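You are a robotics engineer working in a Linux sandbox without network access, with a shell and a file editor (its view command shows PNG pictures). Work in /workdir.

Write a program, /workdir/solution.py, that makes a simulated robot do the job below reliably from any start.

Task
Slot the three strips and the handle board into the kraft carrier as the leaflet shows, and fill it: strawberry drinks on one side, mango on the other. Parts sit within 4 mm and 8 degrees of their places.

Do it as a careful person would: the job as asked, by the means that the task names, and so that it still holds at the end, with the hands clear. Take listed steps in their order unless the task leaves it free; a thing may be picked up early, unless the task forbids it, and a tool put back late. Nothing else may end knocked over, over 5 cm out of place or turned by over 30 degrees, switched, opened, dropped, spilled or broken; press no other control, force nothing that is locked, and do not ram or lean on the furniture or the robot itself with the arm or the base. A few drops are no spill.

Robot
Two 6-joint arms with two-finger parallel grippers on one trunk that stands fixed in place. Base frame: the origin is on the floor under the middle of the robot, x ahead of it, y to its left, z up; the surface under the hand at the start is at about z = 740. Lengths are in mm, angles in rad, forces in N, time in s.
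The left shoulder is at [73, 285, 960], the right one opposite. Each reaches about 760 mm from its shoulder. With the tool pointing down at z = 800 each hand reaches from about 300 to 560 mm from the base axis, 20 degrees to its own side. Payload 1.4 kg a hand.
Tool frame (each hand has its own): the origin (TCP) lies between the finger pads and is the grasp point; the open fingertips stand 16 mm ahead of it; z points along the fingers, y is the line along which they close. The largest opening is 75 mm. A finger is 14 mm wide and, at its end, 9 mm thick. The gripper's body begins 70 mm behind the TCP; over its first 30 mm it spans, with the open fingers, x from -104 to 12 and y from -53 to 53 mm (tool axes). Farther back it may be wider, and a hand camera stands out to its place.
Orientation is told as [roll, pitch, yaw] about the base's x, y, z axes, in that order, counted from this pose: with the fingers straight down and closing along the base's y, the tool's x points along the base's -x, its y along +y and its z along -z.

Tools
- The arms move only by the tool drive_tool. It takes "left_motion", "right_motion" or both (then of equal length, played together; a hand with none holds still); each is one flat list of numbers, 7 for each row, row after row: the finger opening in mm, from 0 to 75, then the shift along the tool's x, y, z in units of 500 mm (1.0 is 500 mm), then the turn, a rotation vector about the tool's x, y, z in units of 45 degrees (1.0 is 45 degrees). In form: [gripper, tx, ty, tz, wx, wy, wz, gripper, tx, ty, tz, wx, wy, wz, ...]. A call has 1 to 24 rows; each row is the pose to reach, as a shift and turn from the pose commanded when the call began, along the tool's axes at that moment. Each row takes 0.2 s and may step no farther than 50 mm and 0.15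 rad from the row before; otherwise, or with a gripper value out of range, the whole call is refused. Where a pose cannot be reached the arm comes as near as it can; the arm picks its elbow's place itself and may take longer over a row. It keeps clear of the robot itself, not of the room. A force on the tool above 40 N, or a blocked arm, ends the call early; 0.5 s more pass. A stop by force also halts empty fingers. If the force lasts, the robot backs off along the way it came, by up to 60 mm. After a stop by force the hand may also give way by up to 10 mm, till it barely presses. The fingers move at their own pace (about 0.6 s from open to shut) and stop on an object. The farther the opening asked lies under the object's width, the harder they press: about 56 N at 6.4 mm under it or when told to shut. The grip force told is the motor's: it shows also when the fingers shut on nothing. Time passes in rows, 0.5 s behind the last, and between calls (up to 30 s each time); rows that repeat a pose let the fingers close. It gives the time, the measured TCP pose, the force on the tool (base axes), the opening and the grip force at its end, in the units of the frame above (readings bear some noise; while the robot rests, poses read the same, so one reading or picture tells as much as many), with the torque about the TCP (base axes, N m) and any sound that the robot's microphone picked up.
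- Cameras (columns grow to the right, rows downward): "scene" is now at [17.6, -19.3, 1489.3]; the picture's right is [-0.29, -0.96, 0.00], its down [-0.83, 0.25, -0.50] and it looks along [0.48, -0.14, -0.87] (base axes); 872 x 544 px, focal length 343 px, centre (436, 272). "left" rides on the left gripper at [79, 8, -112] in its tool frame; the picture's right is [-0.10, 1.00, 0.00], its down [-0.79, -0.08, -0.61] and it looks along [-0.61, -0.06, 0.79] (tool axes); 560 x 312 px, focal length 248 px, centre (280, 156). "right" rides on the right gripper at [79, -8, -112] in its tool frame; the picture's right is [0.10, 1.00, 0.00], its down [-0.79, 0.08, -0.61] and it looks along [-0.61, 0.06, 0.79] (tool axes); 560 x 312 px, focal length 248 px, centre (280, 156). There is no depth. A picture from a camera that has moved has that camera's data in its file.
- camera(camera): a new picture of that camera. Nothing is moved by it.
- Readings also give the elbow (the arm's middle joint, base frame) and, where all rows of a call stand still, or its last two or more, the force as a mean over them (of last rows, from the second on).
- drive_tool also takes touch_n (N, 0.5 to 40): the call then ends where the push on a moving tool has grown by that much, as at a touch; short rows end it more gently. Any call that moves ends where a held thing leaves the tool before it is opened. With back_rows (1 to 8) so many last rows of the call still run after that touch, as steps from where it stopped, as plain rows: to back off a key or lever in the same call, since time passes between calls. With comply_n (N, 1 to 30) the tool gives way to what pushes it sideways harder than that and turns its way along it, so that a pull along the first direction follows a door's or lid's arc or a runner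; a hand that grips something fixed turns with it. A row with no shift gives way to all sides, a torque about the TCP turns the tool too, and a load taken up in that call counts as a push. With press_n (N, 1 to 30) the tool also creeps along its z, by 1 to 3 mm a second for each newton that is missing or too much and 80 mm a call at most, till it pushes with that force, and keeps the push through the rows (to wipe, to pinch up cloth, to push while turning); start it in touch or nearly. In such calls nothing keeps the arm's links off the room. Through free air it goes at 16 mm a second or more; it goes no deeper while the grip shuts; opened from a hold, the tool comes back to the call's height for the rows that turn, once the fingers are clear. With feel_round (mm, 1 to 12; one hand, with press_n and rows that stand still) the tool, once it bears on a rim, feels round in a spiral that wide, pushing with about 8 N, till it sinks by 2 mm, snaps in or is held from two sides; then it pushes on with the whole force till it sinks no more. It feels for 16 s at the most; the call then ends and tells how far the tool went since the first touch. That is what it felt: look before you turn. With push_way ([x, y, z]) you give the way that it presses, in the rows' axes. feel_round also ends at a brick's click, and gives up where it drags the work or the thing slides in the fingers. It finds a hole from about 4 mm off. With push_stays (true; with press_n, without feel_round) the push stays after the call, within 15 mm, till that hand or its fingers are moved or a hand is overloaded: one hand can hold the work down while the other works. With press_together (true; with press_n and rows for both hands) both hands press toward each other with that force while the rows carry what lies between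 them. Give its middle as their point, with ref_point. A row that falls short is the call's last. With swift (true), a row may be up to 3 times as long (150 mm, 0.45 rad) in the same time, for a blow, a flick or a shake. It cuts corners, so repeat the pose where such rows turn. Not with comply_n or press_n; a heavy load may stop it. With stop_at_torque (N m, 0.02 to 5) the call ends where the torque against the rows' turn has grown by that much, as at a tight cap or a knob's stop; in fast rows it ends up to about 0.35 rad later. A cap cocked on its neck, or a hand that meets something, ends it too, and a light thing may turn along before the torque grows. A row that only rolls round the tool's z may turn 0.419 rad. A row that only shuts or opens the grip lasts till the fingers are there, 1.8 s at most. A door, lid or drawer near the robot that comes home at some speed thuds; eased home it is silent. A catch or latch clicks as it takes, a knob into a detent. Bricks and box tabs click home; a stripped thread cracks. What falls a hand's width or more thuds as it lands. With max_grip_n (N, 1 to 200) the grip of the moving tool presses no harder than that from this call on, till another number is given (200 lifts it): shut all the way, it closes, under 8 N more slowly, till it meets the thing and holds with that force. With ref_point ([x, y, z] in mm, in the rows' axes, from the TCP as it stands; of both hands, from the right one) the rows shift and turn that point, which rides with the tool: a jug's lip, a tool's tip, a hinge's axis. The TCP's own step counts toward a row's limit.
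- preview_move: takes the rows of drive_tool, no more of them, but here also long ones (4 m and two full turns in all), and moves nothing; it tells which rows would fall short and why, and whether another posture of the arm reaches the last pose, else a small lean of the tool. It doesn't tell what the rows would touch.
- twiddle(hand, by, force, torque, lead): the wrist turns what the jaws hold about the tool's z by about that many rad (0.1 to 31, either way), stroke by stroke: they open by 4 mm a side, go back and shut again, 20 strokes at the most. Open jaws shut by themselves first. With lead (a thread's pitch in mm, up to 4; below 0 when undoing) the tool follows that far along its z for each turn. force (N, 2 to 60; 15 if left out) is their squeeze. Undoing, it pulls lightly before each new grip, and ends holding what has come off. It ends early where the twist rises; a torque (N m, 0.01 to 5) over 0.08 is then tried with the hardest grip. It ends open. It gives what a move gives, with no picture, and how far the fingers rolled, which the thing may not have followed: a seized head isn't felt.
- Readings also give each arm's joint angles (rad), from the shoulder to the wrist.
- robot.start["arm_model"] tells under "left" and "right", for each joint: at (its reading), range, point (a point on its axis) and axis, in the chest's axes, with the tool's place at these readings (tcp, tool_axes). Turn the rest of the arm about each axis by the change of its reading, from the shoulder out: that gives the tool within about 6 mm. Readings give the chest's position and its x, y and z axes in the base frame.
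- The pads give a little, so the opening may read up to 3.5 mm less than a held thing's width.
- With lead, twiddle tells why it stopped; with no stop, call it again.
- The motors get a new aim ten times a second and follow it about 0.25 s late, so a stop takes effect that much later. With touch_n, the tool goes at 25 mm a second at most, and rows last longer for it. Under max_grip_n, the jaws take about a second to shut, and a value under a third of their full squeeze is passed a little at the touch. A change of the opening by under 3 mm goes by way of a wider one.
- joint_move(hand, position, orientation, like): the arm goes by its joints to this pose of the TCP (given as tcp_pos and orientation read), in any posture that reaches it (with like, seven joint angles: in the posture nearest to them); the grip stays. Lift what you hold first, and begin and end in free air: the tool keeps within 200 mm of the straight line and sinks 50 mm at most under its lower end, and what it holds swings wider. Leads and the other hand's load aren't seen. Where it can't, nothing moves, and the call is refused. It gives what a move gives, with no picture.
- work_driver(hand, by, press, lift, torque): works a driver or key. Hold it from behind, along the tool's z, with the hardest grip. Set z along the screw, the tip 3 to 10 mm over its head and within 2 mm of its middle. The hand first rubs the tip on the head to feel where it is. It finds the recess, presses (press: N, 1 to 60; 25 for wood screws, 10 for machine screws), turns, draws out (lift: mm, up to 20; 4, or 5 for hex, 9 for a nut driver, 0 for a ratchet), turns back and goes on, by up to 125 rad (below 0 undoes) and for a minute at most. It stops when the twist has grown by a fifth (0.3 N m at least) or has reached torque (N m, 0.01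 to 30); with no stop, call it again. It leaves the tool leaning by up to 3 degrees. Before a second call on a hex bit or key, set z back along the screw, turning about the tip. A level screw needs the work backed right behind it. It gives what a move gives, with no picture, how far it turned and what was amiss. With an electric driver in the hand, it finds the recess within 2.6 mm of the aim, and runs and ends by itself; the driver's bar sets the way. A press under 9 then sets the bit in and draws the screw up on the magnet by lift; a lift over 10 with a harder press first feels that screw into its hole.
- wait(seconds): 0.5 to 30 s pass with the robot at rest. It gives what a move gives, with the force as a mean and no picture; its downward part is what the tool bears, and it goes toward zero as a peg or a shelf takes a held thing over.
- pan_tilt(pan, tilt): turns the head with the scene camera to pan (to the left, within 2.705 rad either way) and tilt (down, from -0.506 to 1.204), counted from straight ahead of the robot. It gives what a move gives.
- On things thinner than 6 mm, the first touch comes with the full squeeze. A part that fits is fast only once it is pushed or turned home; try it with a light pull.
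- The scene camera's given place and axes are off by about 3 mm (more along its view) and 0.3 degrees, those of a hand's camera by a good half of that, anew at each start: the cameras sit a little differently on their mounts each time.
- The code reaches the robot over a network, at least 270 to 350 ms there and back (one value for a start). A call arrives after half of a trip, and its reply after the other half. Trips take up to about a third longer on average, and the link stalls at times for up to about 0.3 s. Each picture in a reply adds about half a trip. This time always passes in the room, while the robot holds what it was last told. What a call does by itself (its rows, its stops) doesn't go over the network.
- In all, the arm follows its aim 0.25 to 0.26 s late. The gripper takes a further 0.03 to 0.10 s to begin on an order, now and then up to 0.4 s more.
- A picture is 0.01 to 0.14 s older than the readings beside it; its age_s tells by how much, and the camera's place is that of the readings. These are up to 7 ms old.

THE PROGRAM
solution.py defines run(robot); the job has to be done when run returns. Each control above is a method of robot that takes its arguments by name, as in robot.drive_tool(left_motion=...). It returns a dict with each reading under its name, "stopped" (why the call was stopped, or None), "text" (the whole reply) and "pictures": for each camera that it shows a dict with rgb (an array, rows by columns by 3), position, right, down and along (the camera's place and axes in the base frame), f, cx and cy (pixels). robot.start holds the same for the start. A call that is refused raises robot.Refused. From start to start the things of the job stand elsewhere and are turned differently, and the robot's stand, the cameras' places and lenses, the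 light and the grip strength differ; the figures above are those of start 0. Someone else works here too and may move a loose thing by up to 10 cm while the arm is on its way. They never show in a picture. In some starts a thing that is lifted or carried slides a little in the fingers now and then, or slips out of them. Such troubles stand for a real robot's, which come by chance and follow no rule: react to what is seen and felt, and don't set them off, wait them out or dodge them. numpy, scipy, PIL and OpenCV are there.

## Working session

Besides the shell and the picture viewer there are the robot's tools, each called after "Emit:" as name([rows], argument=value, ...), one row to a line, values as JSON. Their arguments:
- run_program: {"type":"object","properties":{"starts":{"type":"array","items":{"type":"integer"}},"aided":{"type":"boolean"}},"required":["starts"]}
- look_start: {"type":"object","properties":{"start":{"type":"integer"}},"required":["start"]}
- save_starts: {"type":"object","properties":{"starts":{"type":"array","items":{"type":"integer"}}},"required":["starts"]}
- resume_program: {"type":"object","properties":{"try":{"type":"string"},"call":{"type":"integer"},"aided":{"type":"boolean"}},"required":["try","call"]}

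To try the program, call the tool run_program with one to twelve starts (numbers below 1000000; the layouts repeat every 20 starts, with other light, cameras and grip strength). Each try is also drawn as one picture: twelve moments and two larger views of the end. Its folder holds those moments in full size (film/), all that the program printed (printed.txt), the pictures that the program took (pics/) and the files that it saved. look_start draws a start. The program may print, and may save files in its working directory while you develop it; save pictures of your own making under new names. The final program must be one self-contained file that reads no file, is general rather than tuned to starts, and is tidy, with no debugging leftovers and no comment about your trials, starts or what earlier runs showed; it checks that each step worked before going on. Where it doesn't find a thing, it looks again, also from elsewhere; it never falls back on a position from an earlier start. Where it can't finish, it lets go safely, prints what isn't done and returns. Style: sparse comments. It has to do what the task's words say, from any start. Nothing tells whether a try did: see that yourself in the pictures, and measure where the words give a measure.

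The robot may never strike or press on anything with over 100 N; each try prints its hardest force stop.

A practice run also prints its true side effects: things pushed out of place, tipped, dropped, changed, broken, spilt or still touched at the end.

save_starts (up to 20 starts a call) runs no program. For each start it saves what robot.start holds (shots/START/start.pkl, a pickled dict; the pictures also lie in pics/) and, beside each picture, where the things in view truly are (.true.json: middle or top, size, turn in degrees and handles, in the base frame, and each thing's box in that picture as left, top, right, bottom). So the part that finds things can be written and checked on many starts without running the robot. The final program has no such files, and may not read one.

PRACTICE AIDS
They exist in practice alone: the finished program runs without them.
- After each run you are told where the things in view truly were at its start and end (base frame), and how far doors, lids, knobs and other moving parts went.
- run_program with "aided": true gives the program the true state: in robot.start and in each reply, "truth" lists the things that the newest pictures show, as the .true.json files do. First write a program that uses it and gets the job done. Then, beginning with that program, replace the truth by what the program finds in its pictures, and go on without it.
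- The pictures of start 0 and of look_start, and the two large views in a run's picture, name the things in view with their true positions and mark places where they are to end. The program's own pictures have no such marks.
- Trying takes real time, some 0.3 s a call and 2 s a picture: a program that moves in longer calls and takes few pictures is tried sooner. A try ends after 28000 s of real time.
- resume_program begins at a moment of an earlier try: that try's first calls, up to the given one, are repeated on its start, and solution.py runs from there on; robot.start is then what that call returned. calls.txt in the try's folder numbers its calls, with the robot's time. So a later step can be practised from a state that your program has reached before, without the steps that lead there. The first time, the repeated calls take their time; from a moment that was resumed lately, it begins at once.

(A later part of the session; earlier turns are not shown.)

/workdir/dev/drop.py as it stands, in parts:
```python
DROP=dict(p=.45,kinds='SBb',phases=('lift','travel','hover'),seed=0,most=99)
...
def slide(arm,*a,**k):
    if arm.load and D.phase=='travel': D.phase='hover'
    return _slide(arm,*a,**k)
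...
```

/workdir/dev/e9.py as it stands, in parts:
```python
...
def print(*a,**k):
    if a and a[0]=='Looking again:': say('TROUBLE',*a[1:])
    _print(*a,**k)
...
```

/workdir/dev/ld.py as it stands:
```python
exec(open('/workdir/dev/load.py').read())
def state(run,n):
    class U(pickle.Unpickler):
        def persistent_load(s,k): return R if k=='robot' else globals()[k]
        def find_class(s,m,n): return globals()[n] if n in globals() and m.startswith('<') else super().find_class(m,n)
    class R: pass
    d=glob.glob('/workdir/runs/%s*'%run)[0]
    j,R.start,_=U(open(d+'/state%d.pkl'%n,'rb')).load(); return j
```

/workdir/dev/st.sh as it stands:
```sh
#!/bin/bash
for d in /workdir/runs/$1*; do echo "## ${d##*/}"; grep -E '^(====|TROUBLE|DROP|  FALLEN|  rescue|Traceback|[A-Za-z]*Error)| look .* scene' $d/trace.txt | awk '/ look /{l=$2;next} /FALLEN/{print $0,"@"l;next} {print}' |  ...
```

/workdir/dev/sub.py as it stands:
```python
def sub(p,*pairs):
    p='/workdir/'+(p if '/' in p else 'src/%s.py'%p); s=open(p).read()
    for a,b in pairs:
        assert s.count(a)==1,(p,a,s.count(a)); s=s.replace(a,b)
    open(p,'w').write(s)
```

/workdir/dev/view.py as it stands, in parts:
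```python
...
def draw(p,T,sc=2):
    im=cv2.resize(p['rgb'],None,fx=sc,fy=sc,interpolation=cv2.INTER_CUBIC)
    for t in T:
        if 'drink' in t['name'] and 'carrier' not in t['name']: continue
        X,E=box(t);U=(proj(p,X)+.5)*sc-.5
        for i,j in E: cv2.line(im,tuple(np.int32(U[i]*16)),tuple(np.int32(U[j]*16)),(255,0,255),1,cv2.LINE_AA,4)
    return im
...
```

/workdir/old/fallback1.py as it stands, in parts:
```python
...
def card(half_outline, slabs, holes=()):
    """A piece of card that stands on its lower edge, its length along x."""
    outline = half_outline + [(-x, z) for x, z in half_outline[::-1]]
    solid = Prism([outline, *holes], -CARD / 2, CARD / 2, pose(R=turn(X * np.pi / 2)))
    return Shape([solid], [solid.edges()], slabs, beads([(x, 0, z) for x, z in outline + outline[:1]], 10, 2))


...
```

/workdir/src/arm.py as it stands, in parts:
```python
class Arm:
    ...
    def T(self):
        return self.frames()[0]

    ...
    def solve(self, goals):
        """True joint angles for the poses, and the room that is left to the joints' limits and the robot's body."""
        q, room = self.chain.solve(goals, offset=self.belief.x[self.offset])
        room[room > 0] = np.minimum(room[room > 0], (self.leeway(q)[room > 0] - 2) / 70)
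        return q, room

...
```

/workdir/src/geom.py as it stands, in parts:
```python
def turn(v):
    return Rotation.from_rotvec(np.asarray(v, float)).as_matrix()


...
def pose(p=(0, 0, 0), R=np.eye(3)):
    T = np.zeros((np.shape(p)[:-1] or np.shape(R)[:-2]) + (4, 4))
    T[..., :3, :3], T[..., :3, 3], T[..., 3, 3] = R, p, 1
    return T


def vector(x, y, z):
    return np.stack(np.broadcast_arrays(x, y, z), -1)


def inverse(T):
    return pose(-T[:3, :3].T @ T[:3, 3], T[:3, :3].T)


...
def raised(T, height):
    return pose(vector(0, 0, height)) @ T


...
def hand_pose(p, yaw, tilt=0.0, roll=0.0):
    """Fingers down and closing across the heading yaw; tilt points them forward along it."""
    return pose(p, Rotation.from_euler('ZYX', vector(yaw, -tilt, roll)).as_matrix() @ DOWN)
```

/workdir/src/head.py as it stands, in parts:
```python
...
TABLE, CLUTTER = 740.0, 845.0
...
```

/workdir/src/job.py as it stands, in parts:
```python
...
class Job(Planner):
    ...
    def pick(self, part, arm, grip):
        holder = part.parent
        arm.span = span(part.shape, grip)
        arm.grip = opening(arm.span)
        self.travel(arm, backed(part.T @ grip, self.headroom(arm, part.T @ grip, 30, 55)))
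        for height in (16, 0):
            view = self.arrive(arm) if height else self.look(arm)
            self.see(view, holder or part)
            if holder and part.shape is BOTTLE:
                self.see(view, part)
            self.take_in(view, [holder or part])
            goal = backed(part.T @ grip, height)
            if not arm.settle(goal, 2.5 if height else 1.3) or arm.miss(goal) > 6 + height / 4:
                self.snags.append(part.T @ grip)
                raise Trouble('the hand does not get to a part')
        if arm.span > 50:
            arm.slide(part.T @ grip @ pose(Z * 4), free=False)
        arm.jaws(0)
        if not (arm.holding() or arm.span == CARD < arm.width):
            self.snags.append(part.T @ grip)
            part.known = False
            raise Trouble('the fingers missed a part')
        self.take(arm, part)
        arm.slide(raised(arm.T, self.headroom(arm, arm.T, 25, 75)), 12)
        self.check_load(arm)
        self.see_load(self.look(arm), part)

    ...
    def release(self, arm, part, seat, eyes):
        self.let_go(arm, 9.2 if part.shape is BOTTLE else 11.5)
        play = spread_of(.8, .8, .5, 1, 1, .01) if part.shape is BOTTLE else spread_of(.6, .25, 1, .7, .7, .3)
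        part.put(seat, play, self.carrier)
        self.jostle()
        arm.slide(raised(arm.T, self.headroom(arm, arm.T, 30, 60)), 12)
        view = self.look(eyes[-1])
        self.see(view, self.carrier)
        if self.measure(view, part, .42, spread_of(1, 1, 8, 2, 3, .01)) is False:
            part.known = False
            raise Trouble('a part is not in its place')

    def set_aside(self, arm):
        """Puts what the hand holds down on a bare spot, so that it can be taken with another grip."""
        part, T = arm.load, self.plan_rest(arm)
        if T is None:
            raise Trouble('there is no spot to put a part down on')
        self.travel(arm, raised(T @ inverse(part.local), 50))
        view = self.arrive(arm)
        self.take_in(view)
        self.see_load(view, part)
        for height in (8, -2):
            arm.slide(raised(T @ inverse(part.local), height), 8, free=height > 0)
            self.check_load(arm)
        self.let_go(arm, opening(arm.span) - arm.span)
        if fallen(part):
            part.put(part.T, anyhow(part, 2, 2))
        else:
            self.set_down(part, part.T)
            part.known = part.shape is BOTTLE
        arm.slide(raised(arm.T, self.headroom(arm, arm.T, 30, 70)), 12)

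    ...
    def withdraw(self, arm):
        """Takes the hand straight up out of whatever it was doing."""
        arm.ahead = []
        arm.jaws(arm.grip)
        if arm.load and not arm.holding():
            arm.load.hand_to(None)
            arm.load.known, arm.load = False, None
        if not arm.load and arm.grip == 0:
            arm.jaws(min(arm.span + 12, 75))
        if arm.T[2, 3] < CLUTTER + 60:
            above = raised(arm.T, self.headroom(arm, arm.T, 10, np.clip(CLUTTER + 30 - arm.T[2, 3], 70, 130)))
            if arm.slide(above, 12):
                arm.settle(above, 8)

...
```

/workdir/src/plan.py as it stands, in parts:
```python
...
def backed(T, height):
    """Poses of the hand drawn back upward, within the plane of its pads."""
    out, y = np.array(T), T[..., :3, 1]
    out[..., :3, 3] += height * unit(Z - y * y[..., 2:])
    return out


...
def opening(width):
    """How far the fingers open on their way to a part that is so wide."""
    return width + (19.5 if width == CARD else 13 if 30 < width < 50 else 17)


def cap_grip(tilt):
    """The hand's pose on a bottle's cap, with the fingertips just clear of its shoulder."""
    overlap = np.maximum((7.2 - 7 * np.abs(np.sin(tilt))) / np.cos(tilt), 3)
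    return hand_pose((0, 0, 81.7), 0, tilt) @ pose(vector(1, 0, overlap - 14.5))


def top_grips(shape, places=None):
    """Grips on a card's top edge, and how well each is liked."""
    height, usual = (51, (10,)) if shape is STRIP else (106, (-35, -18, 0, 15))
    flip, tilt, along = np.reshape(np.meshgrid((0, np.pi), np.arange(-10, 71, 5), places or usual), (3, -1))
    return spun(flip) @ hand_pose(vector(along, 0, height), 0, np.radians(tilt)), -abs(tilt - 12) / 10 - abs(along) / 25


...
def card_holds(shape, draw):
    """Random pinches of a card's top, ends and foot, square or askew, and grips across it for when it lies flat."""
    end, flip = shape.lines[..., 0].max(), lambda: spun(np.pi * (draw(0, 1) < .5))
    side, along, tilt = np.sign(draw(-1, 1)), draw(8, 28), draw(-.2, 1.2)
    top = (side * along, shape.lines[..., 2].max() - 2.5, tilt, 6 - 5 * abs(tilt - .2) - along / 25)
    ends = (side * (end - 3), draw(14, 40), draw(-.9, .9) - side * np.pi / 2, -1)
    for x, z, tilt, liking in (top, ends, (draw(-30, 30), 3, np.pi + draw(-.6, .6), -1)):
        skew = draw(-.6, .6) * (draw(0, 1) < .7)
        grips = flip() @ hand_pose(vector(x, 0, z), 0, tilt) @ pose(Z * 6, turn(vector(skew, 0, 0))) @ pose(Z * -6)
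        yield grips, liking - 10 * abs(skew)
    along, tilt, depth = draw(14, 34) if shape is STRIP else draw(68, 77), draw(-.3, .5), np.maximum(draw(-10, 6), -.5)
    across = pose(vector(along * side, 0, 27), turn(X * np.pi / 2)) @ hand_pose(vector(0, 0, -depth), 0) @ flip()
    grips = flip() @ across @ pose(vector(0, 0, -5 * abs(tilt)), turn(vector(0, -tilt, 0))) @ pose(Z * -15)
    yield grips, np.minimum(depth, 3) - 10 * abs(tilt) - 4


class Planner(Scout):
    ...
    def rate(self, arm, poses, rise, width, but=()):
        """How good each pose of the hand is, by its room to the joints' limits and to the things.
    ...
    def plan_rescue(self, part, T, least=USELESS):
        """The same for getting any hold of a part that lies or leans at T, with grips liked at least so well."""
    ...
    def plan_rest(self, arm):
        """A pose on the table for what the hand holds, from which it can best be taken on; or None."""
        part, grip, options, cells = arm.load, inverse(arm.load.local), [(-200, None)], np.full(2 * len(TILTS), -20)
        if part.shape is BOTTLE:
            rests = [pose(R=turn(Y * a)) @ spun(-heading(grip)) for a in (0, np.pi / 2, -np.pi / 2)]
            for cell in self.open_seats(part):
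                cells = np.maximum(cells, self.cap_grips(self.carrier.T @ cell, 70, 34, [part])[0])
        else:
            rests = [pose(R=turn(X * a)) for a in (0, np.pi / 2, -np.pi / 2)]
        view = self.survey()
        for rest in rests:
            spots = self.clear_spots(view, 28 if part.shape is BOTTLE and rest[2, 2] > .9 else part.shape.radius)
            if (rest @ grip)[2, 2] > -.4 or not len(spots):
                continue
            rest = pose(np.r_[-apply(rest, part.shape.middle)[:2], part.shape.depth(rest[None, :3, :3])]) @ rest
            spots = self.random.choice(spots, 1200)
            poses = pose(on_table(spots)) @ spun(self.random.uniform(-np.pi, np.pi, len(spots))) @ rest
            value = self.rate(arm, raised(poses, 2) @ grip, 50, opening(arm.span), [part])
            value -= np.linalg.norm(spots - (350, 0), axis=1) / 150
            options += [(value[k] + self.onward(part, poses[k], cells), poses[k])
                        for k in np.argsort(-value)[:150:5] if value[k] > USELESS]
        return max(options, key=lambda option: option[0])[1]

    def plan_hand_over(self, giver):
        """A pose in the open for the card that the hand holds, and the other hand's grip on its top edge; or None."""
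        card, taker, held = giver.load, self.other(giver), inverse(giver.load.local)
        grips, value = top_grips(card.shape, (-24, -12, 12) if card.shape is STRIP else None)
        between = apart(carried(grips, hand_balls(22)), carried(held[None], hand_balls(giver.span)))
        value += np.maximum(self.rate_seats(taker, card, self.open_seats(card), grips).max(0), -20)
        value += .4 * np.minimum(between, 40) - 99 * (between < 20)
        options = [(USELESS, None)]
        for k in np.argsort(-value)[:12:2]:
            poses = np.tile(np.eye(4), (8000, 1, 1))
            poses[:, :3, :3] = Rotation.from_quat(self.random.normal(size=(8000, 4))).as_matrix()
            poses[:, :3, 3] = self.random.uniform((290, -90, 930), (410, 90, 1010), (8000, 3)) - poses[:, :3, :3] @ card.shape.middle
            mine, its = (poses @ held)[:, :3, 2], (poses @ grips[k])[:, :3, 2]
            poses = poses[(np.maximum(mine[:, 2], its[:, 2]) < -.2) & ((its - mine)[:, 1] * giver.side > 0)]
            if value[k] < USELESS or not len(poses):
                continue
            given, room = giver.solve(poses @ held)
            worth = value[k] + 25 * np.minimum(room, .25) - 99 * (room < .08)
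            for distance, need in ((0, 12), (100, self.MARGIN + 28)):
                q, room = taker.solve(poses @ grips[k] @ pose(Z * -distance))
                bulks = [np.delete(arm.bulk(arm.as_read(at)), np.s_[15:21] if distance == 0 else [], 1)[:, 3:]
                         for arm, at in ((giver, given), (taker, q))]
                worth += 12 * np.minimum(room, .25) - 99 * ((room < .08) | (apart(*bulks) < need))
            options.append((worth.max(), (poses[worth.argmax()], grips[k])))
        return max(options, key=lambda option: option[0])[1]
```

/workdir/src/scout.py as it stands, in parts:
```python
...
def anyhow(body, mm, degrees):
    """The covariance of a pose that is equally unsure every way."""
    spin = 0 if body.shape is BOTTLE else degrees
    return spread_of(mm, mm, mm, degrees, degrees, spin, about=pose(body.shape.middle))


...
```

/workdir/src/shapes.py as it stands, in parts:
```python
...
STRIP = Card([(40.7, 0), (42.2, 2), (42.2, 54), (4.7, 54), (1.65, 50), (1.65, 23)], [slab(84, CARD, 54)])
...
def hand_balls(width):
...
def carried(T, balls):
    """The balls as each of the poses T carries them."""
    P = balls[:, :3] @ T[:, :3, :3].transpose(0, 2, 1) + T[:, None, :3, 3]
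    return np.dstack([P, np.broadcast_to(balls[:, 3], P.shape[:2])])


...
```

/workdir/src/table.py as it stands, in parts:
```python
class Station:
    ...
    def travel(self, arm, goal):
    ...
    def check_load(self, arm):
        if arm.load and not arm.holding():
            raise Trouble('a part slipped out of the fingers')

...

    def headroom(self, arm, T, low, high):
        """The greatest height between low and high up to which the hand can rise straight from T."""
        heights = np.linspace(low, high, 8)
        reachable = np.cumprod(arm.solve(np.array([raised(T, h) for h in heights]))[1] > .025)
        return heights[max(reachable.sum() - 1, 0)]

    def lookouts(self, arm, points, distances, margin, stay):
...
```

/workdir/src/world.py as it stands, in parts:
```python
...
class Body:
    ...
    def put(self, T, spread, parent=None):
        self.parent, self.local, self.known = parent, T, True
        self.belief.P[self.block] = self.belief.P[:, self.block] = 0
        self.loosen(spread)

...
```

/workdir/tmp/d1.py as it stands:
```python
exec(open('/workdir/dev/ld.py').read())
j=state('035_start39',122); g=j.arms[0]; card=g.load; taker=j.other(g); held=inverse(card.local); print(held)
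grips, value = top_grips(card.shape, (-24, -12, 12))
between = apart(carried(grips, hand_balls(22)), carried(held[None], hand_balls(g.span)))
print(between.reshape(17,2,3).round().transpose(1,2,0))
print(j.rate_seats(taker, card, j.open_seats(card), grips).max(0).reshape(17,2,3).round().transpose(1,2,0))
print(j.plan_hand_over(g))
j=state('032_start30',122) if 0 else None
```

```bash
cd /workdir; cat src/find.py; cat dev/load.py; ./dev/st.sh 035
```

```text
def grid(low, high, spacing):
    return np.stack(np.meshgrid(*(np.arange(a, b + 1, spacing) for a, b in zip(low, high))), -1).reshape(-1, 2)


def lookup(view, image, P, unseen=0):
    """The image's values where the points show; unseen where the robot or the picture's border hides them."""
    U = view.pixels(P)
    I = np.clip(np.rint(U), 0, view.size - 1).astype(int)
    return np.where(view.open_at(U), image[I[..., 1], I[..., 0]], unseen)


def on_table(spots, height=0.0):
    return np.c_[spots, np.full(len(spots), TABLE + height)]


def loose_root(shift=4.0, angle=3.0):
    return np.diag(sigmas(shift, shift, 2, .4, .4, angle))


def edge_values(view, maps, C, H):
    """For marks with middles C and half spans H in the camera's frame: the maps' values there, and their sizes."""
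    U = C[..., :2] / np.maximum(C[..., 2:], 1)
    t = H[..., :2] - U * H[..., 2:]
    kind = np.rint(np.arctan2(t[..., 0], -t[..., 1]) / np.pi * 12).astype(int) % 12
    I = np.clip(np.rint(U * view.f + view.c), 0, view.size - 1).astype(int)
    return maps[kind, I[..., 1], I[..., 0]] * ((I > 0) & (I < view.size - 1)).all(-1), np.hypot(t[..., 0], t[..., 1])


def outline(shape, eye):
    """Marks on those edges of the shape that are seen from the eye."""
    edges = shape.edges(eye)
    mid, half = pieces(edges, np.linalg.norm(edges[:, 1] - edges[:, 0], axis=1) / shape.radius * 5)
    seen = ~shape.hides(eye, mid)
    return mid[seen], half[seen]


def sweep(view, shape, spots, yaws, others=(), tries=6):
    """Tries a shape standing at every spot and heading; returns the best fits, the best first."""
    if not len(spots):
        return []
    maps, back, scores = view.slopes * view.free, inverse(view.T), []
    for yaw in yaws:
        T = flat(*spots.mean(0), yaw)
        mid, half = (P @ (back @ T)[:3, :3].T for P in outline(shape, apply(inverse(T), view.T[:3, 3])))
        C = (apply(back, on_table(spots))[:, None] + mid).astype(np.float32)
        scores.append(edge_values(view, maps, C, half)[0].mean(1))
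    scores, fits = np.array(scores), []
    for _ in range(tries):
        k, i = np.unravel_index(scores.argmax(), scores.shape)
        scores[np.ix_(np.abs(wrap(yaws - yaws[k], np.pi)) < .15, np.linalg.norm(spots - spots[i], axis=1) < shape.radius / 8)] = -1
        T = flat(*spots[i], yaws[k])
        fits.append(refine(view, shape, T, T, loose_root(), others, (4, 3, 2)))
    return sorted(fits, key=lambda fit: -fit.score)


def table_top(view):
    """The mask of the table top, with what stands on it."""
    green = cv2.morphologyEx((view.tints['table'] > .5).astype(np.uint8), cv2.MORPH_OPEN, np.ones((5, 5)))
    return cv2.fillConvexPoly(green, cv2.convexHull(cv2.findNonZero(green)), 1) if green.any() else green


def open_spots(view, low, high, spacing, others):
    """Spots on the table top that no leaflet hides and no other thing stands on."""
    spots = grid(low, high, spacing)
    spots = spots[lookup(view, table_top(view), on_table(spots)) > 0]
    spots = spots[~hidden(view.T[:3, 3], on_table(spots, 30), [other for other in others if other[0] is LEAFLET])]
    for shape, T in others:
        if len(shape.slabs):
            spots = spots[gap(shape, T, on_table(spots, 10)) > 10]
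    return spots


def find_brown(view, shape, low, high, yaw, others=()):
    """The carrier, the rack or the stand, with what stands in it; yaw is a guess, good to a quarter turn."""
    spots, brown = open_spots(view, low, high, 4.0, others), view.tints['brown']
    width = np.abs(shape.lines[..., :2]).max((0, 1)).min() * .6
    around = np.c_[grid((-width, -width), (width, width), width), np.full(9, 18)]
    spots = spots[lookup(view, brown, on_table(spots)[:, None] + around).mean(1) > .7]
    fits = sweep(view, shape, spots, yaw + np.radians(np.arange(-90, 90, 3.0)), others)
    return fits[0] if fits else Fit(np.eye(4))


def find_leaflets(view):
    """The job's leaflet, and the next one to its right."""
    yaws, found = np.radians(np.arange(-96, -83, 1.0)), []
    spots = grid((400, -300), (720, 300), 4.0)
    green, along = view.tints['table'], np.linspace(-200, 200, 15)[:, None] * Y
    for _ in range(2):
        foot = on_table(spots)[:, None] + along
        fits = sweep(view, LEAFLET, spots[lookup(view, green, foot + (22, 0, 25)).mean(1) < .05], yaws, tries=6)
        if not fits or fits[0].share < .4:
            break
        found.append(fits[0])
        spots = fits[0].T[:2, 3] + grid((-40, -620), (40, -470), 4.0)
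    return found


CAP_TOP = np.array([(0, 0, 84), (7, 0, 84), (-7, 0, 84), (0, 7, 84), (0, -7, 84)], float)


def capped(view, flavour, T, others=()):
    """Whether the cap of a bottle at T has its colour, as far as the others don't hide it."""
    P = apply(T, CAP_TOP)
    return np.maximum(lookup(view, view.tints[flavour], P), hidden(view.T[:3, 3], P, others)).mean() > .6


def find_bottles(view, others):
    """Standing bottles, as (flavour, fit), the surest first."""
    spots, colours, found = open_spots(view, NEAR, FAR, 2.5, others), view.tints, []
    if not len(spots):
        return []
    base = on_table(spots)
    toward = unit((view.T[:3, 3] - base) * (1, 1, 0))
    for flavour in FLAVOURS:
        cap = lookup(view, colours[flavour], base[:, None] + CAP_TOP).mean(1)
        shoulder = lookup(view, colours[flavour], base + 17.5 * toward + Z * 63)
        label = lookup(view, cv2.blur(colours[flavour], (3, 3)), base + 19 * toward + Z * 46)
        score = cap - .3 * shoulder + .2 * label - (cap < .6)
        for _ in range(24):
            i = score.argmax()
            if score[i] < .5:
                break
            score[np.linalg.norm(spots - spots[i], axis=1) < 12] = -1
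            T = flat(*spots[i], 0)
            fit = refine(view, BOTTLE, T, T, loose_root(3, .01), others, (3, 2))
            if capped(view, flavour, fit.T):
                found.append((flavour, fit))
    single = []
    for flavour, fit in sorted(found, key=lambda f: -f[1].score):
        if all(np.linalg.norm(fit.T[:2, 3] - other.T[:2, 3]) > 33 for _, other in single):
            single.append((flavour, fit))
    return single


def silhouettes(view, things):
    """The mask of the pixels that the things cover."""
    mask = np.zeros_like(view.free)
    for shape, T in things:
        if shape is not TRUNK and apply(inverse(view.T) @ T, shape.skin)[:, 2].min() > 15:
            cv2.fillConvexPoly(mask, cv2.convexHull(np.rint(view.pixels(apply(T, shape.skin))).astype(np.int32)), 1)
    return mask


class Clutter:
    """Where the table holds something other than the known things, by a picture from the head."""
    LOW, HIGH, PITCH = np.array([170, -700]), np.array([720, 450]), 5

    def __init__(self, view, things):
        spots = on_table(grid(self.LOW, self.HIGH, self.PITCH))
        foreign = table_top(view) * (view.tints['table'] < .15) * (1 - silhouettes(view, things))
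        cells = lookup(view, foreign, spots, 1) * ~hidden(view.T[:3, 3], spots, things[:1])
        cells = cells.reshape((self.HIGH - self.LOW)[::-1] // self.PITCH + 1).astype(np.uint8)
        cells = cv2.morphologyEx(cells, cv2.MORPH_OPEN, np.ones((3, 3)))
        self.distances = cv2.distanceTransform(1 - cells, cv2.DIST_L2, 5) * self.PITCH

    def gap(self, P):
        I = np.rint((np.clip(P[:, :2], self.LOW, self.HIGH) - self.LOW) / self.PITCH).astype(int)
        return np.hypot(self.distances[I[:, 1], I[:, 0]], np.maximum(P[:, 2] - CLUTTER, 0))


def depths(view, things):
    """For each pixel, how far away the nearest of the things is, and whether that is a card."""
    far, card = np.full(view.free.shape, 1e4, np.float32), np.zeros_like(view.free)
    for shape, T in things:
        rows, columns = np.nonzero(silhouettes(view, [(shape, T)]))
        eye, rays = apply(inverse(T), view.T[:3, 3]), view.rays(np.c_[columns, rows]) @ T[:3, :3] + 1e-9
        for box in shape.slabs:
            half = box[3:6] + box[6] * np.array([.8, .8, 0])
            ends = (box[:3] - eye + np.array([[-half], [half]])) / rays
            enter = ends.min(0).max(1)
            hit = enter < np.minimum(ends.max(0).min(1), far[rows, columns])
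            far[rows[hit], columns[hit]], card[rows[hit], columns[hit]] = enter[hit], shape in (STRIP, BOARD)
    return far, card


class Traces:
    """The edges and colours in a picture that could come from a missing part rather than from the other things."""

    def __init__(self, view, shape, tint, others):
        self.view = view = view.halved() if view.T[2, 3] < TABLE + 450 else view
        self.shape, self.others, self.marks = shape, others, outline(shape, shape.middle + Y * 400)
        known = np.zeros(view.free.shape, np.float32)
        for k, (other, T) in enumerate(others):
            mid, half = view.marks(other, T, others[:k] + others[k + 1:])
            ends = view.pixels(apply(T, np.stack([mid - 1.25 * half, mid + 1.25 * half], 1)))
            cv2.polylines(known, list(np.rint(ends).astype(np.int32)), False, 1, 2)
        self.edges = view.slopes * view.free * (1 - .7 * known)
        self.tinted = view.tints[tint] * view.free

    def in_reach(self, P):
        leaflets = [other for other in self.others if other[0] is LEAFLET]
        return ((P[:, :2] > NEAR) & (P[:, :2] < FAR)).all(1) & ~hidden(self.view.T[:3, 3], P, leaflets)

    def scattered(self, count, random, propped):
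        """Random middles and turns, flat on the table or propped; each middle is on the ray of a tinted pixel."""
        view, shape, U = self.view, self.shape, np.argwhere(self.tinted > .25)[:, ::-1]
        weights = self.in_reach(view.on_level(U, TABLE + 20)) * self.tinted[U[:, 1], U[:, 0]].astype(float) ** 2
        if not weights.any():
            return None
        U = random.choice(U, count, p=weights / weights.sum()) + random.normal(0, 1.2, (count, 2))
        sometimes = lambda share, low, high: random.uniform(low, high, count) * (random.random(count) < share) * propped
        on_edge = random.integers(4, size=count) * np.pi / 2 + sometimes(.4, -.8, .8)
        R = Rotation.from_euler('ZXZ', np.c_[random.uniform(0, 2 * np.pi, count), sometimes(.85, -1.6, 1.6), on_edge])
        R = R.as_matrix() @ turn(X * np.pi / 2)
        return view.on_level(U, TABLE + shape.depth(R) + R[:, 2] @ shape.middle + sometimes(.6, 0, 60)), R

    def contour(self, middles, R):
        """How much of the part's outline the picture shows, for each of these poses."""
        view, (mid, half) = self.view, self.marks
        turned = (R.transpose(0, 2, 1) @ view.T[:3, :3]).astype(np.float32)
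        C = apply(inverse(view.T), middles).astype(np.float32)[:, None] + (mid - self.shape.middle).astype(np.float32) @ turned
        values, sizes = edge_values(view, self.edges, C, half.astype(np.float32) @ turned)
        return (values * sizes).sum(1)


class BottleTraces(Traces):
    def __init__(self, view, shape, tint, others):
        super().__init__(view, shape, tint, others)
        self.tinted *= 1 - .5 * silhouettes(self.view, [other for other in others if other[0] is BOTTLE])
        self.pale = (1 - self.view.tints[tint]) * (1 - self.view.tints['table'])

    def facing(self, middles, R):
        """The turns with y toward the camera, and how squarely each shows its side."""
        x = np.cross(unit(self.view.T[:3, 3] - middles), R[:, :, 2])
        return np.stack([unit(x), np.cross(R[:, :, 2], unit(x)), R[:, :, 2]], 2), np.linalg.norm(x, axis=1)

    def colour(self, middles, R):
        R = self.facing(middles, R)[0].transpose(0, 2, 1)
        mean = lambda image, P: lookup(self.view, image, middles[:, None] + (np.array(P) - BOTTLE.middle) @ R).mean(1)
        tinted = mean(self.tinted, [(0, 19, 25), (0, 19, 50), (-13, 13, 38), (13, 13, 38), (0, 11, 82)])
        return tinted * (.3 + mean(self.pale, [(-9, 16, 9), (9, 16, 9), (-7, 15, 64), (7, 15, 64)]))

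    def likeness(self, middles, R):
        turned, side = self.facing(middles, R)
        return self.contour(middles, turned) * side * (.2 + self.colour(middles, R))


class CardTraces(Traces):
    def __init__(self, view, shape, tint, others):
        super().__init__(view, shape, tint, others)
        view, self.face = self.view, shape.face - shape.middle
        self.far, cards = depths(view, others)
        ground = view.on_level(grid((0, 0), view.size - 1, 1), TABLE + 20)
        plain = self.in_reach(ground).reshape(cards.shape) * table_top(view) * (1 - cv2.dilate(cards, np.ones((3, 3))))
        self.evidence = cv2.GaussianBlur(self.tinted * (1.1 + .9 * plain) - view.free, (0, 0), .6).astype(np.float32)
        self.tinted = cv2.blur(self.tinted * plain, (5, 5))

    def colour(self, middles, R):
        """The card's colour under the visible part of its face, summed over the solid angle that this takes up."""
        P = middles[:, None] + self.face @ R.transpose(0, 2, 1)
        away, U = P - self.view.T[:3, 3], np.rint(self.view.pixels(P))
        distance, I = np.linalg.norm(away, axis=2), np.clip(U, 0, self.view.size - 1).astype(int)
        seen = (I == U).all(2) & (distance < self.far[I[..., 1], I[..., 0]] + 3)
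        size = (np.abs(away @ R[:, :, 1:2])[..., 0] / distance + .05) * ((self.view.T[2, 3] - TABLE) / distance) ** 2
        return (self.evidence[I[..., 1], I[..., 0]] * seen * size).mean(1)

    def likeness(self, middles, R):
        return self.colour(middles, R) + .25 * self.contour(middles, R) / self.shape.radius


def unrest(shape, others, middles, R):
    """By how many mm each pose cuts into the table or a thing, or is off the table with nothing to lean on."""
    balls = shape.balls[::1 if shape is BOTTLE else 2]
    P = (middles[:, None] + (balls[:, :3] - shape.middle) @ R.transpose(0, 2, 1)).reshape(-1, 3)
    room = np.full(len(P), 30.0)
    for other, T in others:
        near = np.abs(apply(inverse(T), P) - other.box[0]) < other.box[1] + 30
        near = near[:, 0] & near[:, 1] & near[:, 2]
        room[near] = np.minimum(room[near], gap(other, T, P[near]))
    room = room.reshape(len(middles), -1)
    inside, room = 1.5 * np.maximum((room == 0).sum(1) - 4, 0), room.min(1) - balls[0, 3]
    height = middles[:, 2] - R[:, 2] @ shape.middle - shape.depth(R) - TABLE
    slant = 30 * (np.abs(R[:, 2, 2]) if shape is BOTTLE else np.hypot(R[:, 0, 1], R[:, 1, 1]))
    loose = np.minimum(np.abs(height) + slant, room)
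    return np.maximum(-height - 2, 0) + np.maximum(-room - 5, 0) + inside + np.maximum(loose - 4, 0)


def likely_poses(traces, random):
    """Poses of the missing part over the table top that suit the pictures, each from another hill of the score."""
    shape, others, overview, found = traces[0].shape, traces[0].others, traces[0].view, []
    top = table_top(overview)

    def score(p, R):
        there = lookup(overview, top, on_table(p[:, :2]), 1) * traces[0].in_reach(p)
        return there * sum(each.likeness(p, R) for each in traces) * np.exp(-.04 * unrest(shape, others, p, R))

    for each in traces:
        for p, R in filter(None, [each.scattered(30000 if shape is BOTTLE else 8000, random, k > 0) for k in range(3)]):
            keep = np.argsort(-each.colour(p, R))[:len(p) // 6]
            keep = keep[np.argsort(-each.likeness(p[keep], R[keep]))[:2000]]
            keep = keep[np.argsort(-score(p[keep], R[keep]))[:30 if shape is BOTTLE else 12]]
            found += zip(p[keep], R[keep])
    if not found:
        return []
    p, R = map(np.array, zip(*found))
    for sigma in np.geomspace(3.5, .8, 7) if shape is BOTTLE else np.geomspace(6, .8, 14):
        steps = random.normal(0, sigma, (len(p), 30, 6)) * (np.arange(30) > 0)[:, None]
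        p = (p[:, None] + steps[..., :3]).reshape(-1, 3)
        R = (turn(steps[..., 3:].reshape(-1, 3) / shape.radius).reshape(-1, 30, 3, 3) @ R[:, None]).reshape(-1, 3, 3)
        values = score(p, R)
        best = values.reshape(-1, 30).argmax(1) + np.arange(0, len(p), 30)
        p, R, values = p[best], R[best], values[best]
    poses = []
    while len(poses) < 12 and values.max() > 0:
        i = values.argmax()
        poses.append(pose(p[i] - R[i] @ shape.middle, R[i]))
        values[(np.linalg.norm(p - p[i], axis=1) < 12) & (R[:, :, 2] @ R[i, :, 2] > .92)] = 0
    return poses


def find_fallen(views, shape, tint, others, guesses, random):
    """A part in whatever pose suits all the views best; returns its fit to the last of them."""
    root = carry(pose(-shape.middle)) * sigmas(1.5, 1.5, 1.5, 2, 2, 2)
    tints = [cv2.dilate(view.tints[tint], np.ones((5, 5))) for view in views]
    traces = [(BottleTraces if shape is BOTTLE else CardTraces)(view, shape, tint, others) for view in views]

    def judged(T):
        total = 0
        for view in views:
            fit = refine(view, shape, T, T, root, others, (3, 2))
            T, total = fit.T, total + fit.score * (fit.count > 0)
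        middle, R = apply(T, [shape.middle]), T[None, :3, :3]
        if shape is BOTTLE:
            spot = apply(T, CAP_TOP) if T[2, 2] > .9 else middle
            tinted = max(lookup(view, image, spot).mean() for view, image in zip(views, tints)) >= .6
        else:
            colour = sum(each.colour(middle, R)[0] for each in traces)
            tinted, total = colour > 0, total + 60 * colour
        strain = unrest(shape, others, middle, R)[0]
        if not tinted or strain > (9 if len(views) > 1 else 20):
            return -1e3, Fit(T)
        return total - strain - .12 * (T[2, 3] - shape.depth(R)[0] - TABLE), fit

    poses = [*guesses, *likely_poses(traces[:1] + traces[1:][-2:], random)]
    results = sorted(map(judged, poses), key=lambda result: -result[0])[:3]
    reverse = pose(shape.middle, turn(Y * np.pi)) @ pose(-shape.middle)
    results += [judged(T) for _, fit in results for T in (fit.T, fit.T @ reverse)]
    return max(results, key=lambda result: result[0], default=(0, Fit(np.eye(4))))[1]
import os
for f in 'head geom chain vis shapes world arm find table scout plan job'.split():
    if os.path.exists(f'/workdir/src/{f}.py'): exec(compile(open(f'/workdir/src/{f}.py').read(),f,'exec'))
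exec(open('/workdir/dev/tools.py').read())
## 035_start36
PICK strip0 l; INSERT strip0 l; PICK strip1 l; INSERT strip1 l; PICK strip2 l; INSERT strip2 l; PICK board l; DROP (('lift'), 0.5529639304543947) 3 7
TROUBLE a part slipped out of the fingers
 FALLEN BOARD card 1 [538.7 185.5 801.1] axis [ 0.1 -0. 1. ] 0.79/55 truth off 6 cpu 2 @34
 FALLEN BOARD card 2 [539.2 186.2 799.1] axis [0.1 0. 1. ] 0.82/169 truth off 6 cpu 5 @34
PICK board l; TROUBLE the left hand cannot reach [548. 186. 906.]
PICK board l; INSERT board l; PICK s3 r; INSERT s3 r; DROP (('travel'), 0.6771282254773464) 10 15
TROUBLE a part slipped out of the fingers
 FALLEN BOTTLE strawberry 1 [489.1 56. 762.6] axis [-0.1 1. -0.1] 0.94/28 truth off 5 cpu 2 @52
 FALLEN BOTTLE strawberry 2 [491.1 57.7 759. ] axis [-0.1 1. -0. ] 0.86/78 truth off 6 cpu 4 @52
PICK s2 r; INSERT s2 r; PICK s1 l; INSERT s1 l; DROP (('travel'), 0.4408967891812119) 8 19
TROUBLE a part slipped out of the fingers
 FALLEN BOTTLE strawberry 1 [460.8 -52.5 759.8] axis [ 0.7 0.7 -0. ] 0.95/32 truth off 5 cpu 2 @64
 FALLEN BOTTLE strawberry 2 [461.3 -53.2 758.8] axis [ 0.7 0.7 -0. ] 0.77/85 truth off 4 cpu 3 @64
 FALLEN BOTTLE strawberry 1 [488.6 58.5 762.4] axis [-0. 1. -0.1] 0.89/32 truth off 5 cpu 2 @64
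 FALLEN BOTTLE strawberry 2 [489.8 59.1 760.4] axis [-0.1 1. -0. ] 0.82/79 truth off 4 cpu 4 @64
PICK s0 l; INSERT s0 l;  rescue -4.4 left [ 3. 4. 42.]
PICK s1 l; ASIDE s1 left
Traceback (most recent call last):
TypeError: <lambda>() takes 4 positional arguments but 5 were given

## 035_start37
PICK strip0 l; INSERT strip0 l; PICK strip1 l; INSERT strip1 l; DROP (('travel'), 0.8027577645528903) 14 18
TROUBLE a part slipped out of the fingers
 FALLEN STRIP card 1 [379.5 4. 826.2] axis [-0.1 -1. -0. ] 0.63/35 truth off 58 cpu 3 @17
 FALLEN STRIP card 2 [418.6 10.8 748.3] axis [-0.1 -1. 0. ] 0.79/35 truth off 9 cpu 4 @17
 FALLEN STRIP card 3 [419.9 9.8 745.5] axis [-0.1 -1. 0. ] 0.70/65 truth off 8 cpu 7 @17
PICK strip2 l; INSERT strip2 l; TROUBLE the next part is not to be seen, or out of reach
 FALLEN STRIP card 1 [384.2 6.1 820. ] axis [ 0.1 1. -0. ] 0.53/37 truth off 53 cpu 2 @29
 FALLEN STRIP card 2 [413.6 11.7 756.6] axis [ 0.1 1. -0.2] 0.00/0 truth off 13 cpu 4 @29
 FALLEN STRIP card 3 [421.5 13.7 745.6] axis [-0.1 -1. 0. ] 0.66/24 truth off 12 cpu 8 @29
 FALLEN STRIP card 4 [421.9 13.5 744.8] axis [-0.1 -1. 0. ] 0.67/53 truth off 12 cpu 8 @29
TROUBLE the next part is not to be seen, or out of reach
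 FALLEN STRIP card 1 [393. 5.6 793.2] axis [-0.1 -1. -0.1] 0.56/39 truth off 31 cpu 3 @33
 FALLEN STRIP card 2 [420.3 13.3 745.3] axis [-0. -1. -0.] 0.65/11 truth off 10 cpu 6 @33
 FALLEN STRIP card 3 [421.7 13.7 745.1] axis [ 0.1 1. -0. ] 0.81/33 truth off 12 cpu 9 @33
TROUBLE the next part is not to be seen, or out of reach
 FALLEN STRIP card 1 [372. 8.1 832.1] axis [ 0.1 1. -0. ] 0.53/43 truth off 62 cpu 3 @38
 FALLEN STRIP card 2 [418. 13.6 750.5] axis [ 0.1 1. -0.1] 0.52/31 truth off 11 cpu 5 @38
 FALLEN STRIP card 3 [421.2 14. 744.9] axis [ 0.1 1. -0. ] 0.63/40 truth off 11 cpu 8 @38
TROUBLE the next part is not to be seen, or out of reach
 FALLEN STRIP card 1 [385.2 6. 816.1] axis [0. 1. 0.] 0.49/31 truth off 49 cpu 2 @41
 FALLEN STRIP card 2 [411.7 13.6 759.3] axis [-0.1 -1. 0. ] 0.39/46 truth off 14 cpu 5 @41
 FALLEN STRIP card 3 [416.3 11.2 753.2] axis [-0.1 -1. 0. ] 0.53/33 truth off 10 cpu 8 @41
 FALLEN STRIP card 4 [421.5 14.2 745.2] axis [-0.1 -1. 0. ] 0.74/36 truth off 12 cpu 8 @41
TROUBLE the next part is not to be seen, or out of reach

## 035_start38
PICK strip0 l; INSERT strip0 l; PICK strip1 l; INSERT strip1 l; PICK strip2 l; INSERT strip2 l; PICK board l; INSERT board l; PICK s1 l; INSERT s1 l; PICK s3 r; DROP (('lift'), 0.30957994361306407) 2 8
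TROUBLE a part slipped out of the fingers
PICK s3 r; INSERT s3 r; PICK s0 r; TROUBLE a part slipped out of the fingers
PICK s0 r; INSERT s0 r; PICK s2 r; INSERT s2 r; PICK m1 r; INSERT m1 r; PICK m3 r; INSERT m3 r; DROP (('travel'), 0.38791775213970836) 10 26
TROUBLE a part slipped out of the fingers
 FALLEN BOTTLE mango 1 [ 396. -126.4 761.8] axis [-1. 0. -0.] 0.83/36 truth off 10 cpu 2 @99
 FALLEN BOTTLE mango 2 [ 396.8 -127. 759.7] axis [-1. 0. -0.] 0.87/70 truth off 10 cpu 4 @99
PICK m2 r; INSERT m2 r; PICK m0 r; TROUBLE a part slipped out of the fingers
 FALLEN BOTTLE mango 1 [ 348.7 -312.6 760.5] axis [-1. -0.2 -0.1] 0.90/36 truth off 14 cpu 2 @110
 FALLEN BOTTLE mango 2 [ 348.4 -313.2 757.9] axis [-1. -0.1 -0. ] 0.88/85 truth off 14 cpu 4 @110
 rescue -1.7 right [ 0.5 6.4 40. ]
PICK m0 r; ASIDE m0 right
Traceback (most recent call last):
TypeError: <lambda>() takes 4 positional arguments but 5 were given

## 035_start39
PICK strip0 l; INSERT strip0 l; DROP (('travel'), 0.5331230086251048) 10 20
TROUBLE a part slipped out of the fingers
 FALLEN STRIP card 1 [403.8 113.6 756.3] axis [-0.7 0.7 -0.3] 0.95/30 truth off 3 cpu 2 @6
 FALLEN STRIP card 2 [403.4 112.7 755.7] axis [-0.7 0.7 -0.2] 0.85/72 truth off 3 cpu 4 @6
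PICK strip1 l; INSERT strip1 l; PICK strip2 l; INSERT strip2 l;  rescue 6.0 left [-22. 12.2 27. ]
PICK strip0 l; ASIDE strip0 left
TROUBLE there is no spot to put a part down on
ASIDE strip0 left
TROUBLE there is no spot to put a part down on
ASIDE strip0 left
TROUBLE there is no spot to put a part down on
ASIDE strip0 left
TROUBLE there is no spot to put a part down on
ASIDE strip0 left
TROUBLE there is no spot to put a part down on
```

```bash
cd /workdir; python tmp/d1.py; grep -n "PICK strip0" -A28 runs/035_start39*/trace.txt | tail -34
```

```text
[[ -1.     0.01   0.02 -23.07]
 [ -0.02  -0.01  -1.     7.03]
 [ -0.01  -1.     0.01  26.5 ]
 [  0.     0.     0.     1.  ]]
[[[ 1.  1.  1.  1.  2.  2.  2.  2.  2.  3.  4.  4.  5.  5.  6.  7.  7.]
  [ 3.  4.  4.  3.  0.  2.  2.  1.  3.  2.  2.  1.  2.  3.  2.  2.  4.]
  [ 2.  3.  3.  4.  4.  4.  4.  4.  4.  5.  5.  6.  6.  6.  3.  2.  2.]]

 [[ 4.  4.  6.  7.  6.  5.  4.  4.  3.  2.  2.  3.  3.  2.  2.  2.  3.]
  [ 2.  2.  4.  4.  4.  4.  5.  5.  6.  6.  6.  7.  7.  7.  7.  7.  7.]
  [ 9.  9.  8.  6.  5.  3.  2.  2.  3.  2.  1.  2.  2.  2.  2.  1. -4.]]]
[[[  7.   9.   9.   9.   9.   9.   9.   9.   9.   9.   9.   9.   9.   9.   9. -99. -99.]
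  [  5.   9.   9.   9.   9.   9.   9.   9.   9.   9.   9.   9.   9.   9.   9. -99. -99.]
  [-99.   6.   9.   9.   9.   9.   9.   9.   9.   9.   9.   9.   9.   9.   9. -99. -99.]]

 [[  7.   9.   9.   9.   9.   9.   9.   9.   9.   9.   9.   9.   9.   9.   9. -99. -99.]
  [  5.   9.   9.   9.   9.   9.   9.   9.   9.   9.   9.   9.   9.   9.   9. -99. -99.]
  [-99.   6.   9.   9.   9.   9.   9.   9.   9.   9.   9.   9.   9.   9.   9. -99. -99.]]]
None
71-  slide left [423.3 126.5 868.8] err [-1.3  1.2 -1. ] 0.3° F [-0.4, 0.2, -2.0] w 1.1
72- look 5 left call 19
73-     strip0 ok 0.71/57 0.79/53 [0.37 -0.06 0.13 | 0.4 -0.2 0.4]
74-CHECKPOINT 19 cpu 17
--
304:==== PICK strip0 left span 54.0 at [-22.   12.2  27. ] z [ 0.3 -0.  -1. ] y [ 0.7 -0.7  0.2]
305- travel left [407.7 140.  825. ] yaw -132 tilt -9 miss 3.2
306- look 34 left call 114
307-     locate ok 0.59/450 [0.55 0.32 -0.52 | 0.0 0.1 0.1]
308-     strip0 ok 0.76/74 0.81/74 [-1.27 -0.93 0.29 | -0.0 0.0 -0.2]
309-     rack ok 0.79/53 [1.10 -0.15 -1.84 | -0.2 -0.1 -0.2]
310-     m1 ok 0.78/66 [0.75 0.18 0.62 | -0.2 -0.0 0.2]
311-  slide left [413.7 135.4 786.8] err [-2.7  1.9 -2.4] 0.5° F [-0.4, -0.5, 2.0] w 71.1
312-  slide left [413.7 135.4 786.8] err [ 1.1 -0.3  0.7] 0.3° F [-0.5, 0.1, -1.0] w 71.1
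313- look 35 left call 117
314-     strip0 ok 0.79/88 0.81/90 [-0.18 0.41 -0.77 | 0.1 -0.0 -0.1]
315-     rack ok 0.84/47 [0.53 0.03 -0.92 | -0.1 -0.0 -0.1]
316-  slide left [415.7 133.6 771.3] err [0.1 0.2 0.7] 0.2° F [-0.5, 0.3, 0.4] w 71.1
317-  slide left [416.8 133.5 767.4] err [ 0.1  0.6 -0.4] 0.5° F [-0.7, 1.7, 0.6] w 71.1
318-  jaws left 0 -> 52.7
319-  slide left [419.  132.6 842.1] err [ 0.2 -0.5 -1.8] 0.0° F [0.8, 0.2, -0.9] w 52.7
320- look 36 left call 122
321-     strip0 ok 0.84/75 0.84/75 [0.35 0.28 -1.81 | 0.8 -0.1 -0.7]
322-CHECKPOINT 122 cpu 60
323-==== ASIDE strip0 left
324- travel left [235. 410. 985.] yaw 23 tilt 6 miss 2.3
325- travel right [ 235. -410.  985.] yaw -23 tilt 6 miss 3.9
326- look 37 scene call 126
327-     carrier ok 0.74/118 [0.84 -0.86 0.03 | -0.0 0.0 -0.1]
328-     rack ok 0.84/39 [0.82 0.31 -0.12 | -0.0 -0.0 0.1]
329-     stand ok 0.76/69 [0.57 0.73 0.09 | 0.0 0.0 -0.0]
330-     s0 ok 0.83/52 [0.01 0.02 -0.01 | -0.0 -0.0 -0.0]
331-     s1 ok 0.84/46 [0.03 0.01 0.01 | -0.0 -0.0 0.0]
332-     s2 ok 0.77/54 [0.04 0.02 -0.04 | -0.0 -0.0 0.0]
```

```bash
cd /workdir; cp -r src old/src_h; cat dev/sub.py; python - <<'E'
exec(open('dev/sub.py').read())
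sub('plan',
("""    along, tilt, depth = draw(14, 34) if shape is STRIP else draw(68, 77), draw(-.3, .5), np.maximum(draw(-10, 6), -.5)
    across = pose(vector(along * side, 0, 27), turn(X * np.pi / 2)) @ hand_pose(vector(0, 0, -depth), 0) @ flip()
    grips = flip() @ across @ pose(vector(0, 0, -5 * abs(tilt)), turn(vector(0, -tilt, 0))) @ pose(Z * -15)
    yield grips, np.minimum(depth, 3) - 10 * abs(tilt) - 4
""",
"""    along, tilt, depth = draw(16, 34) if shape is STRIP else draw(68, 77), draw(-.3, .5), np.maximum(draw(-10, 6), -.5)
    inward = draw(0, 1) < .4
    across = pose(vector(along * side, 0, 27), turn(X * np.pi / 2)) @ hand_pose(vector(0, 0, -depth), np.pi * ((side < 0) ^ inward))
    grips = flip() @ across @ pose(vector(0, 0, -5 * abs(tilt)), turn(vector(0, -tilt, 0))) @ pose(Z * -15)
    yield grips, np.minimum(depth, 3) - 10 * abs(tilt) - 4 - 9 * inward
"""),
("top_grips(card.shape, (-24, -12, 12) if card.shape is STRIP else None)","top_grips(card.shape, (-24, -12, 12, 22) if card.shape is STRIP else None)"),
("""            value = self.rate(arm, raised(poses, 2) @ grip, 50, opening(arm.span), [part])
""","""            value = self.rate(arm, raised(poses, 2 + fall(poses[0] @ grip, arm.span)) @ grip, 50, opening(arm.span), [part])
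"""),
("""def cap_grip(tilt):""","""def fall(T, width):
    \"\"\"How much higher than T the hand has to let go, so that its fingers stay off the table.\"\"\"
    balls = carried(T[None], hand_balls(opening(width)))[0]
    return np.clip(TABLE - (balls[:, 2] - balls[:, 3]).min(), 0, 14)


def cap_grip(tilt):"""))
sub('job',
("""        self.travel(arm, backed(part.T @ grip, self.headroom(arm, part.T @ grip, 30, 55)))""",
 """        self.travel(arm, self.headroom(arm, part.T @ grip, 30, 55, backed))"""),
("arm.slide(raised(arm.T, self.headroom(arm, arm.T, 25, 75)), 12)","arm.slide(self.headroom(arm, arm.T, 25, 75), 12)"),
("arm.slide(raised(arm.T, self.headroom(arm, arm.T, 30, 60)), 12)","arm.slide(self.headroom(arm, arm.T, 30, 60), 12)"),
("arm.slide(raised(arm.T, self.headroom(arm, arm.T, 30, 70)), 12)","arm.slide(self.headroom(arm, arm.T, 30, 70), 12)"),
("above = raised(arm.T, self.headroom(arm, arm.T, 10, np.clip(CLUTTER + 30 - arm.T[2, 3], 70, 130)))","above = self.headroom(arm, arm.T, 10, np.clip(CLUTTER + 30 - arm.T[2, 3], 70, 130))"),
("""        for height in (8, -2):
            arm.slide(raised(T @ inverse(part.local), height), 8, free=height > 0)
            self.check_load(arm)
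""","""        short = fall(T @ inverse(part.local), arm.span)
        for height in (8, -2):
            arm.slide(raised(T @ inverse(part.local), height + short), 8, free=height > 0)
            self.check_load(arm)
"""),
("part.put(part.T, anyhow(part, 2, 2))","part.put(raised(part.T, -short), anyhow(part, 2, 2))"))
sub('table',
('''    def headroom(self, arm, T, low, high):
        """The greatest height between low and high up to which the hand can rise straight from T."""
        heights = np.linspace(low, high, 8)
        reachable = np.cumprod(arm.solve(np.array([raised(T, h) for h in heights]))[1] > .025)
        return heights[max(reachable.sum() - 1, 0)]
''','''    def headroom(self, arm, T, low, high, way=raised):
        """The highest pose, between low and high over T, up to which the hand can rise straight."""
        poses = np.array([way(T, height) for height in np.linspace(low, high, 8)])
        reachable = np.cumprod(arm.solve(poses)[1] > .025)
        return poses[max(reachable.sum() - 1, 0)]
'''))
E
grep -n headroom src/*.py; cat > tmp/d2.py <<'E'
exec(open('/workdir/dev/ld.py').read())
j=state('035_start39',111)
for k in range(3):
    p=j.strips[0]; v,a,G=j.plan_rescue(p,p.T); print(v,a.hand); print(G.round(2))
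E
python tmp/d2.py
```

```text
def sub(p,*pairs):
    p='/workdir/'+(p if '/' in p else 'src/%s.py'%p); s=open(p).read()
    for a,b in pairs:
        assert s.count(a)==1,(p,a,s.count(a)); s=s.replace(a,b)
    open(p,'w').write(s)
src/job.py:13:        self.travel(arm, self.headroom(arm, part.T @ grip, 30, 55, backed))
src/job.py:32:        arm.slide(self.headroom(arm, arm.T, 25, 75), 12)
src/job.py:161:        arm.slide(self.headroom(arm, arm.T, 30, 60), 12)
src/job.py:187:        arm.slide(self.headroom(arm, arm.T, 30, 70), 12)
src/job.py:249:            above = self.headroom(arm, arm.T, 10, np.clip(CLUTTER + 30 - arm.T[2, 3], 70, 130))
src/table.py:185:    def headroom(self, arm, T, low, high, way=raised):
5.402847700613316 left
[[  1.    -0.    -0.06 -21.3 ]
 [ -0.06  -0.    -1.    11.93]
 [ -0.     1.    -0.    27.  ]
 [  0.     0.     0.     1.  ]]
5.37673201612369 left
[[  1.    -0.     0.07 -18.79]
 [  0.07  -0.    -1.    12.21]
 [  0.     1.    -0.    27.  ]
 [  0.     0.     0.     1.  ]]
5.53026262004038 left
[[  1.    -0.     0.01 -16.35]
 [  0.01  -0.    -1.    11.72]
 [  0.     1.    -0.    27.  ]
 [  0.     0.     0.     1.  ]]
```

```bash
cd /workdir; ls -d runs/035*; cat > dev/cfg.py <<E
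DROP.update(p=0); MOST=4; STOP=4; GO=1; RESUME='$(ls -d /workdir/runs/035_start39*)/state111.pkl'
E
dev/mk
```

```text
runs/035_start36
runs/035_start37
runs/035_start38
runs/035_start39
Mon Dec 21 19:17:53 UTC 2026
```

Emit:
resume_program(try="035_start39", call=111, aided=true)

```text
start 39: the program ran to its end; ended at 485 s after 79 calls; force stops 0; side effects: drinks strip1 on the floor; drinks handle is still touched; picture: runs/036_start39/film.png
truly, at the start (base frame, mm): kraft drinks carrier middle [430.0, -55.0, 765.0], turned -92.0 degrees; cross strip middle [420.0, 135.0, 771.0], turned -90.0 degrees; cross strip middle [465.0, 135.0, 771.0], turned -90.0 degrees; cross strip middle [510.0, 135.0, 771.0], turned -90.0 degrees; handle board middle [587.0, 80.0, 798.0], turned -90.0 degrees; strawberry drink middle [459.0, -197.0, 782.0], turned -168.0 degrees; strawberry drink middle [466.0, -267.0, 782.0], turned -100.0 degrees; strawberry drink middle [405.0, -311.0, 782.0], turned 107.0 degrees; strawberry drink middle [567.0, -299.0, 782.0], turned -126.0 degrees; mango drink middle [549.0, -224.0, 782.0], turned -118.0 degrees; mango drink middle [569.0, -121.0, 782.0], turned 133.0 degrees; mango drink middle [589.0, -40.0, 782.0], turned -87.0 degrees; mango drink middle [534.0, -50.0, 782.0], turned 179.0 degrees; double-sided tape roll middle [445.0, -425.0, 752.0], turned -90.0 degrees; tape dispenser middle [474.0, -590.0, 785.0], turned -90.0 degrees; narrow hub middle [565.0, -450.0, 793.0], turned -90.0 degrees
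truly, at the end (base frame, mm): kraft drinks carrier middle [395.0, -64.0, 765.0], turned 35.0 degrees; cross strip middle [360.0, -90.0, 771.0], turned 125.0 degrees; cross strip middle [395.0, -65.0, 771.0], turned 125.0 degrees; handle board middle [215.0, 397.0, 935.0], turned -158.0 degrees; strawberry drink middle [459.0, -197.0, 782.0], turned -168.0 degrees; strawberry drink middle [466.0, -267.0, 782.0], turned -100.0 degrees; strawberry drink middle [405.0, -311.0, 782.0], turned 107.0 degrees; strawberry drink middle [567.0, -299.0, 782.0], turned -126.0 degrees; mango drink middle [549.0, -224.0, 782.0], turned -118.0 degrees; mango drink middle [569.0, -121.0, 782.0], turned 133.0 degrees; mango drink middle [589.0, -40.0, 782.0], turned -87.0 degrees; mango drink middle [534.0, -50.0, 782.0], turned 179.0 degrees; double-sided tape roll middle [445.0, -425.0, 752.0], turned -90.0 degrees; tape dispenser middle [474.0, -590.0, 785.0], turned -90.0 degrees; narrow hub middle [565.0, -450.0, 793.0], turned -90.0 degrees
truly, parts that move: light switch rocker turns from -7 (shut) to 7 (open) degrees: 7 at the start, 7 to 7 on the way, 7 at the end
Looking again: a thing is not where it was
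Looking again: the next part is not to be seen, or out of reach
Looking again: the left arm finds no free way to [235. 410. 985.]
Looking again: there is no spot to put a part down on
Looking again: there is no spot to put a part down on
Looking again: there is no spot to put a part down on
seated 3 cpu 95
```

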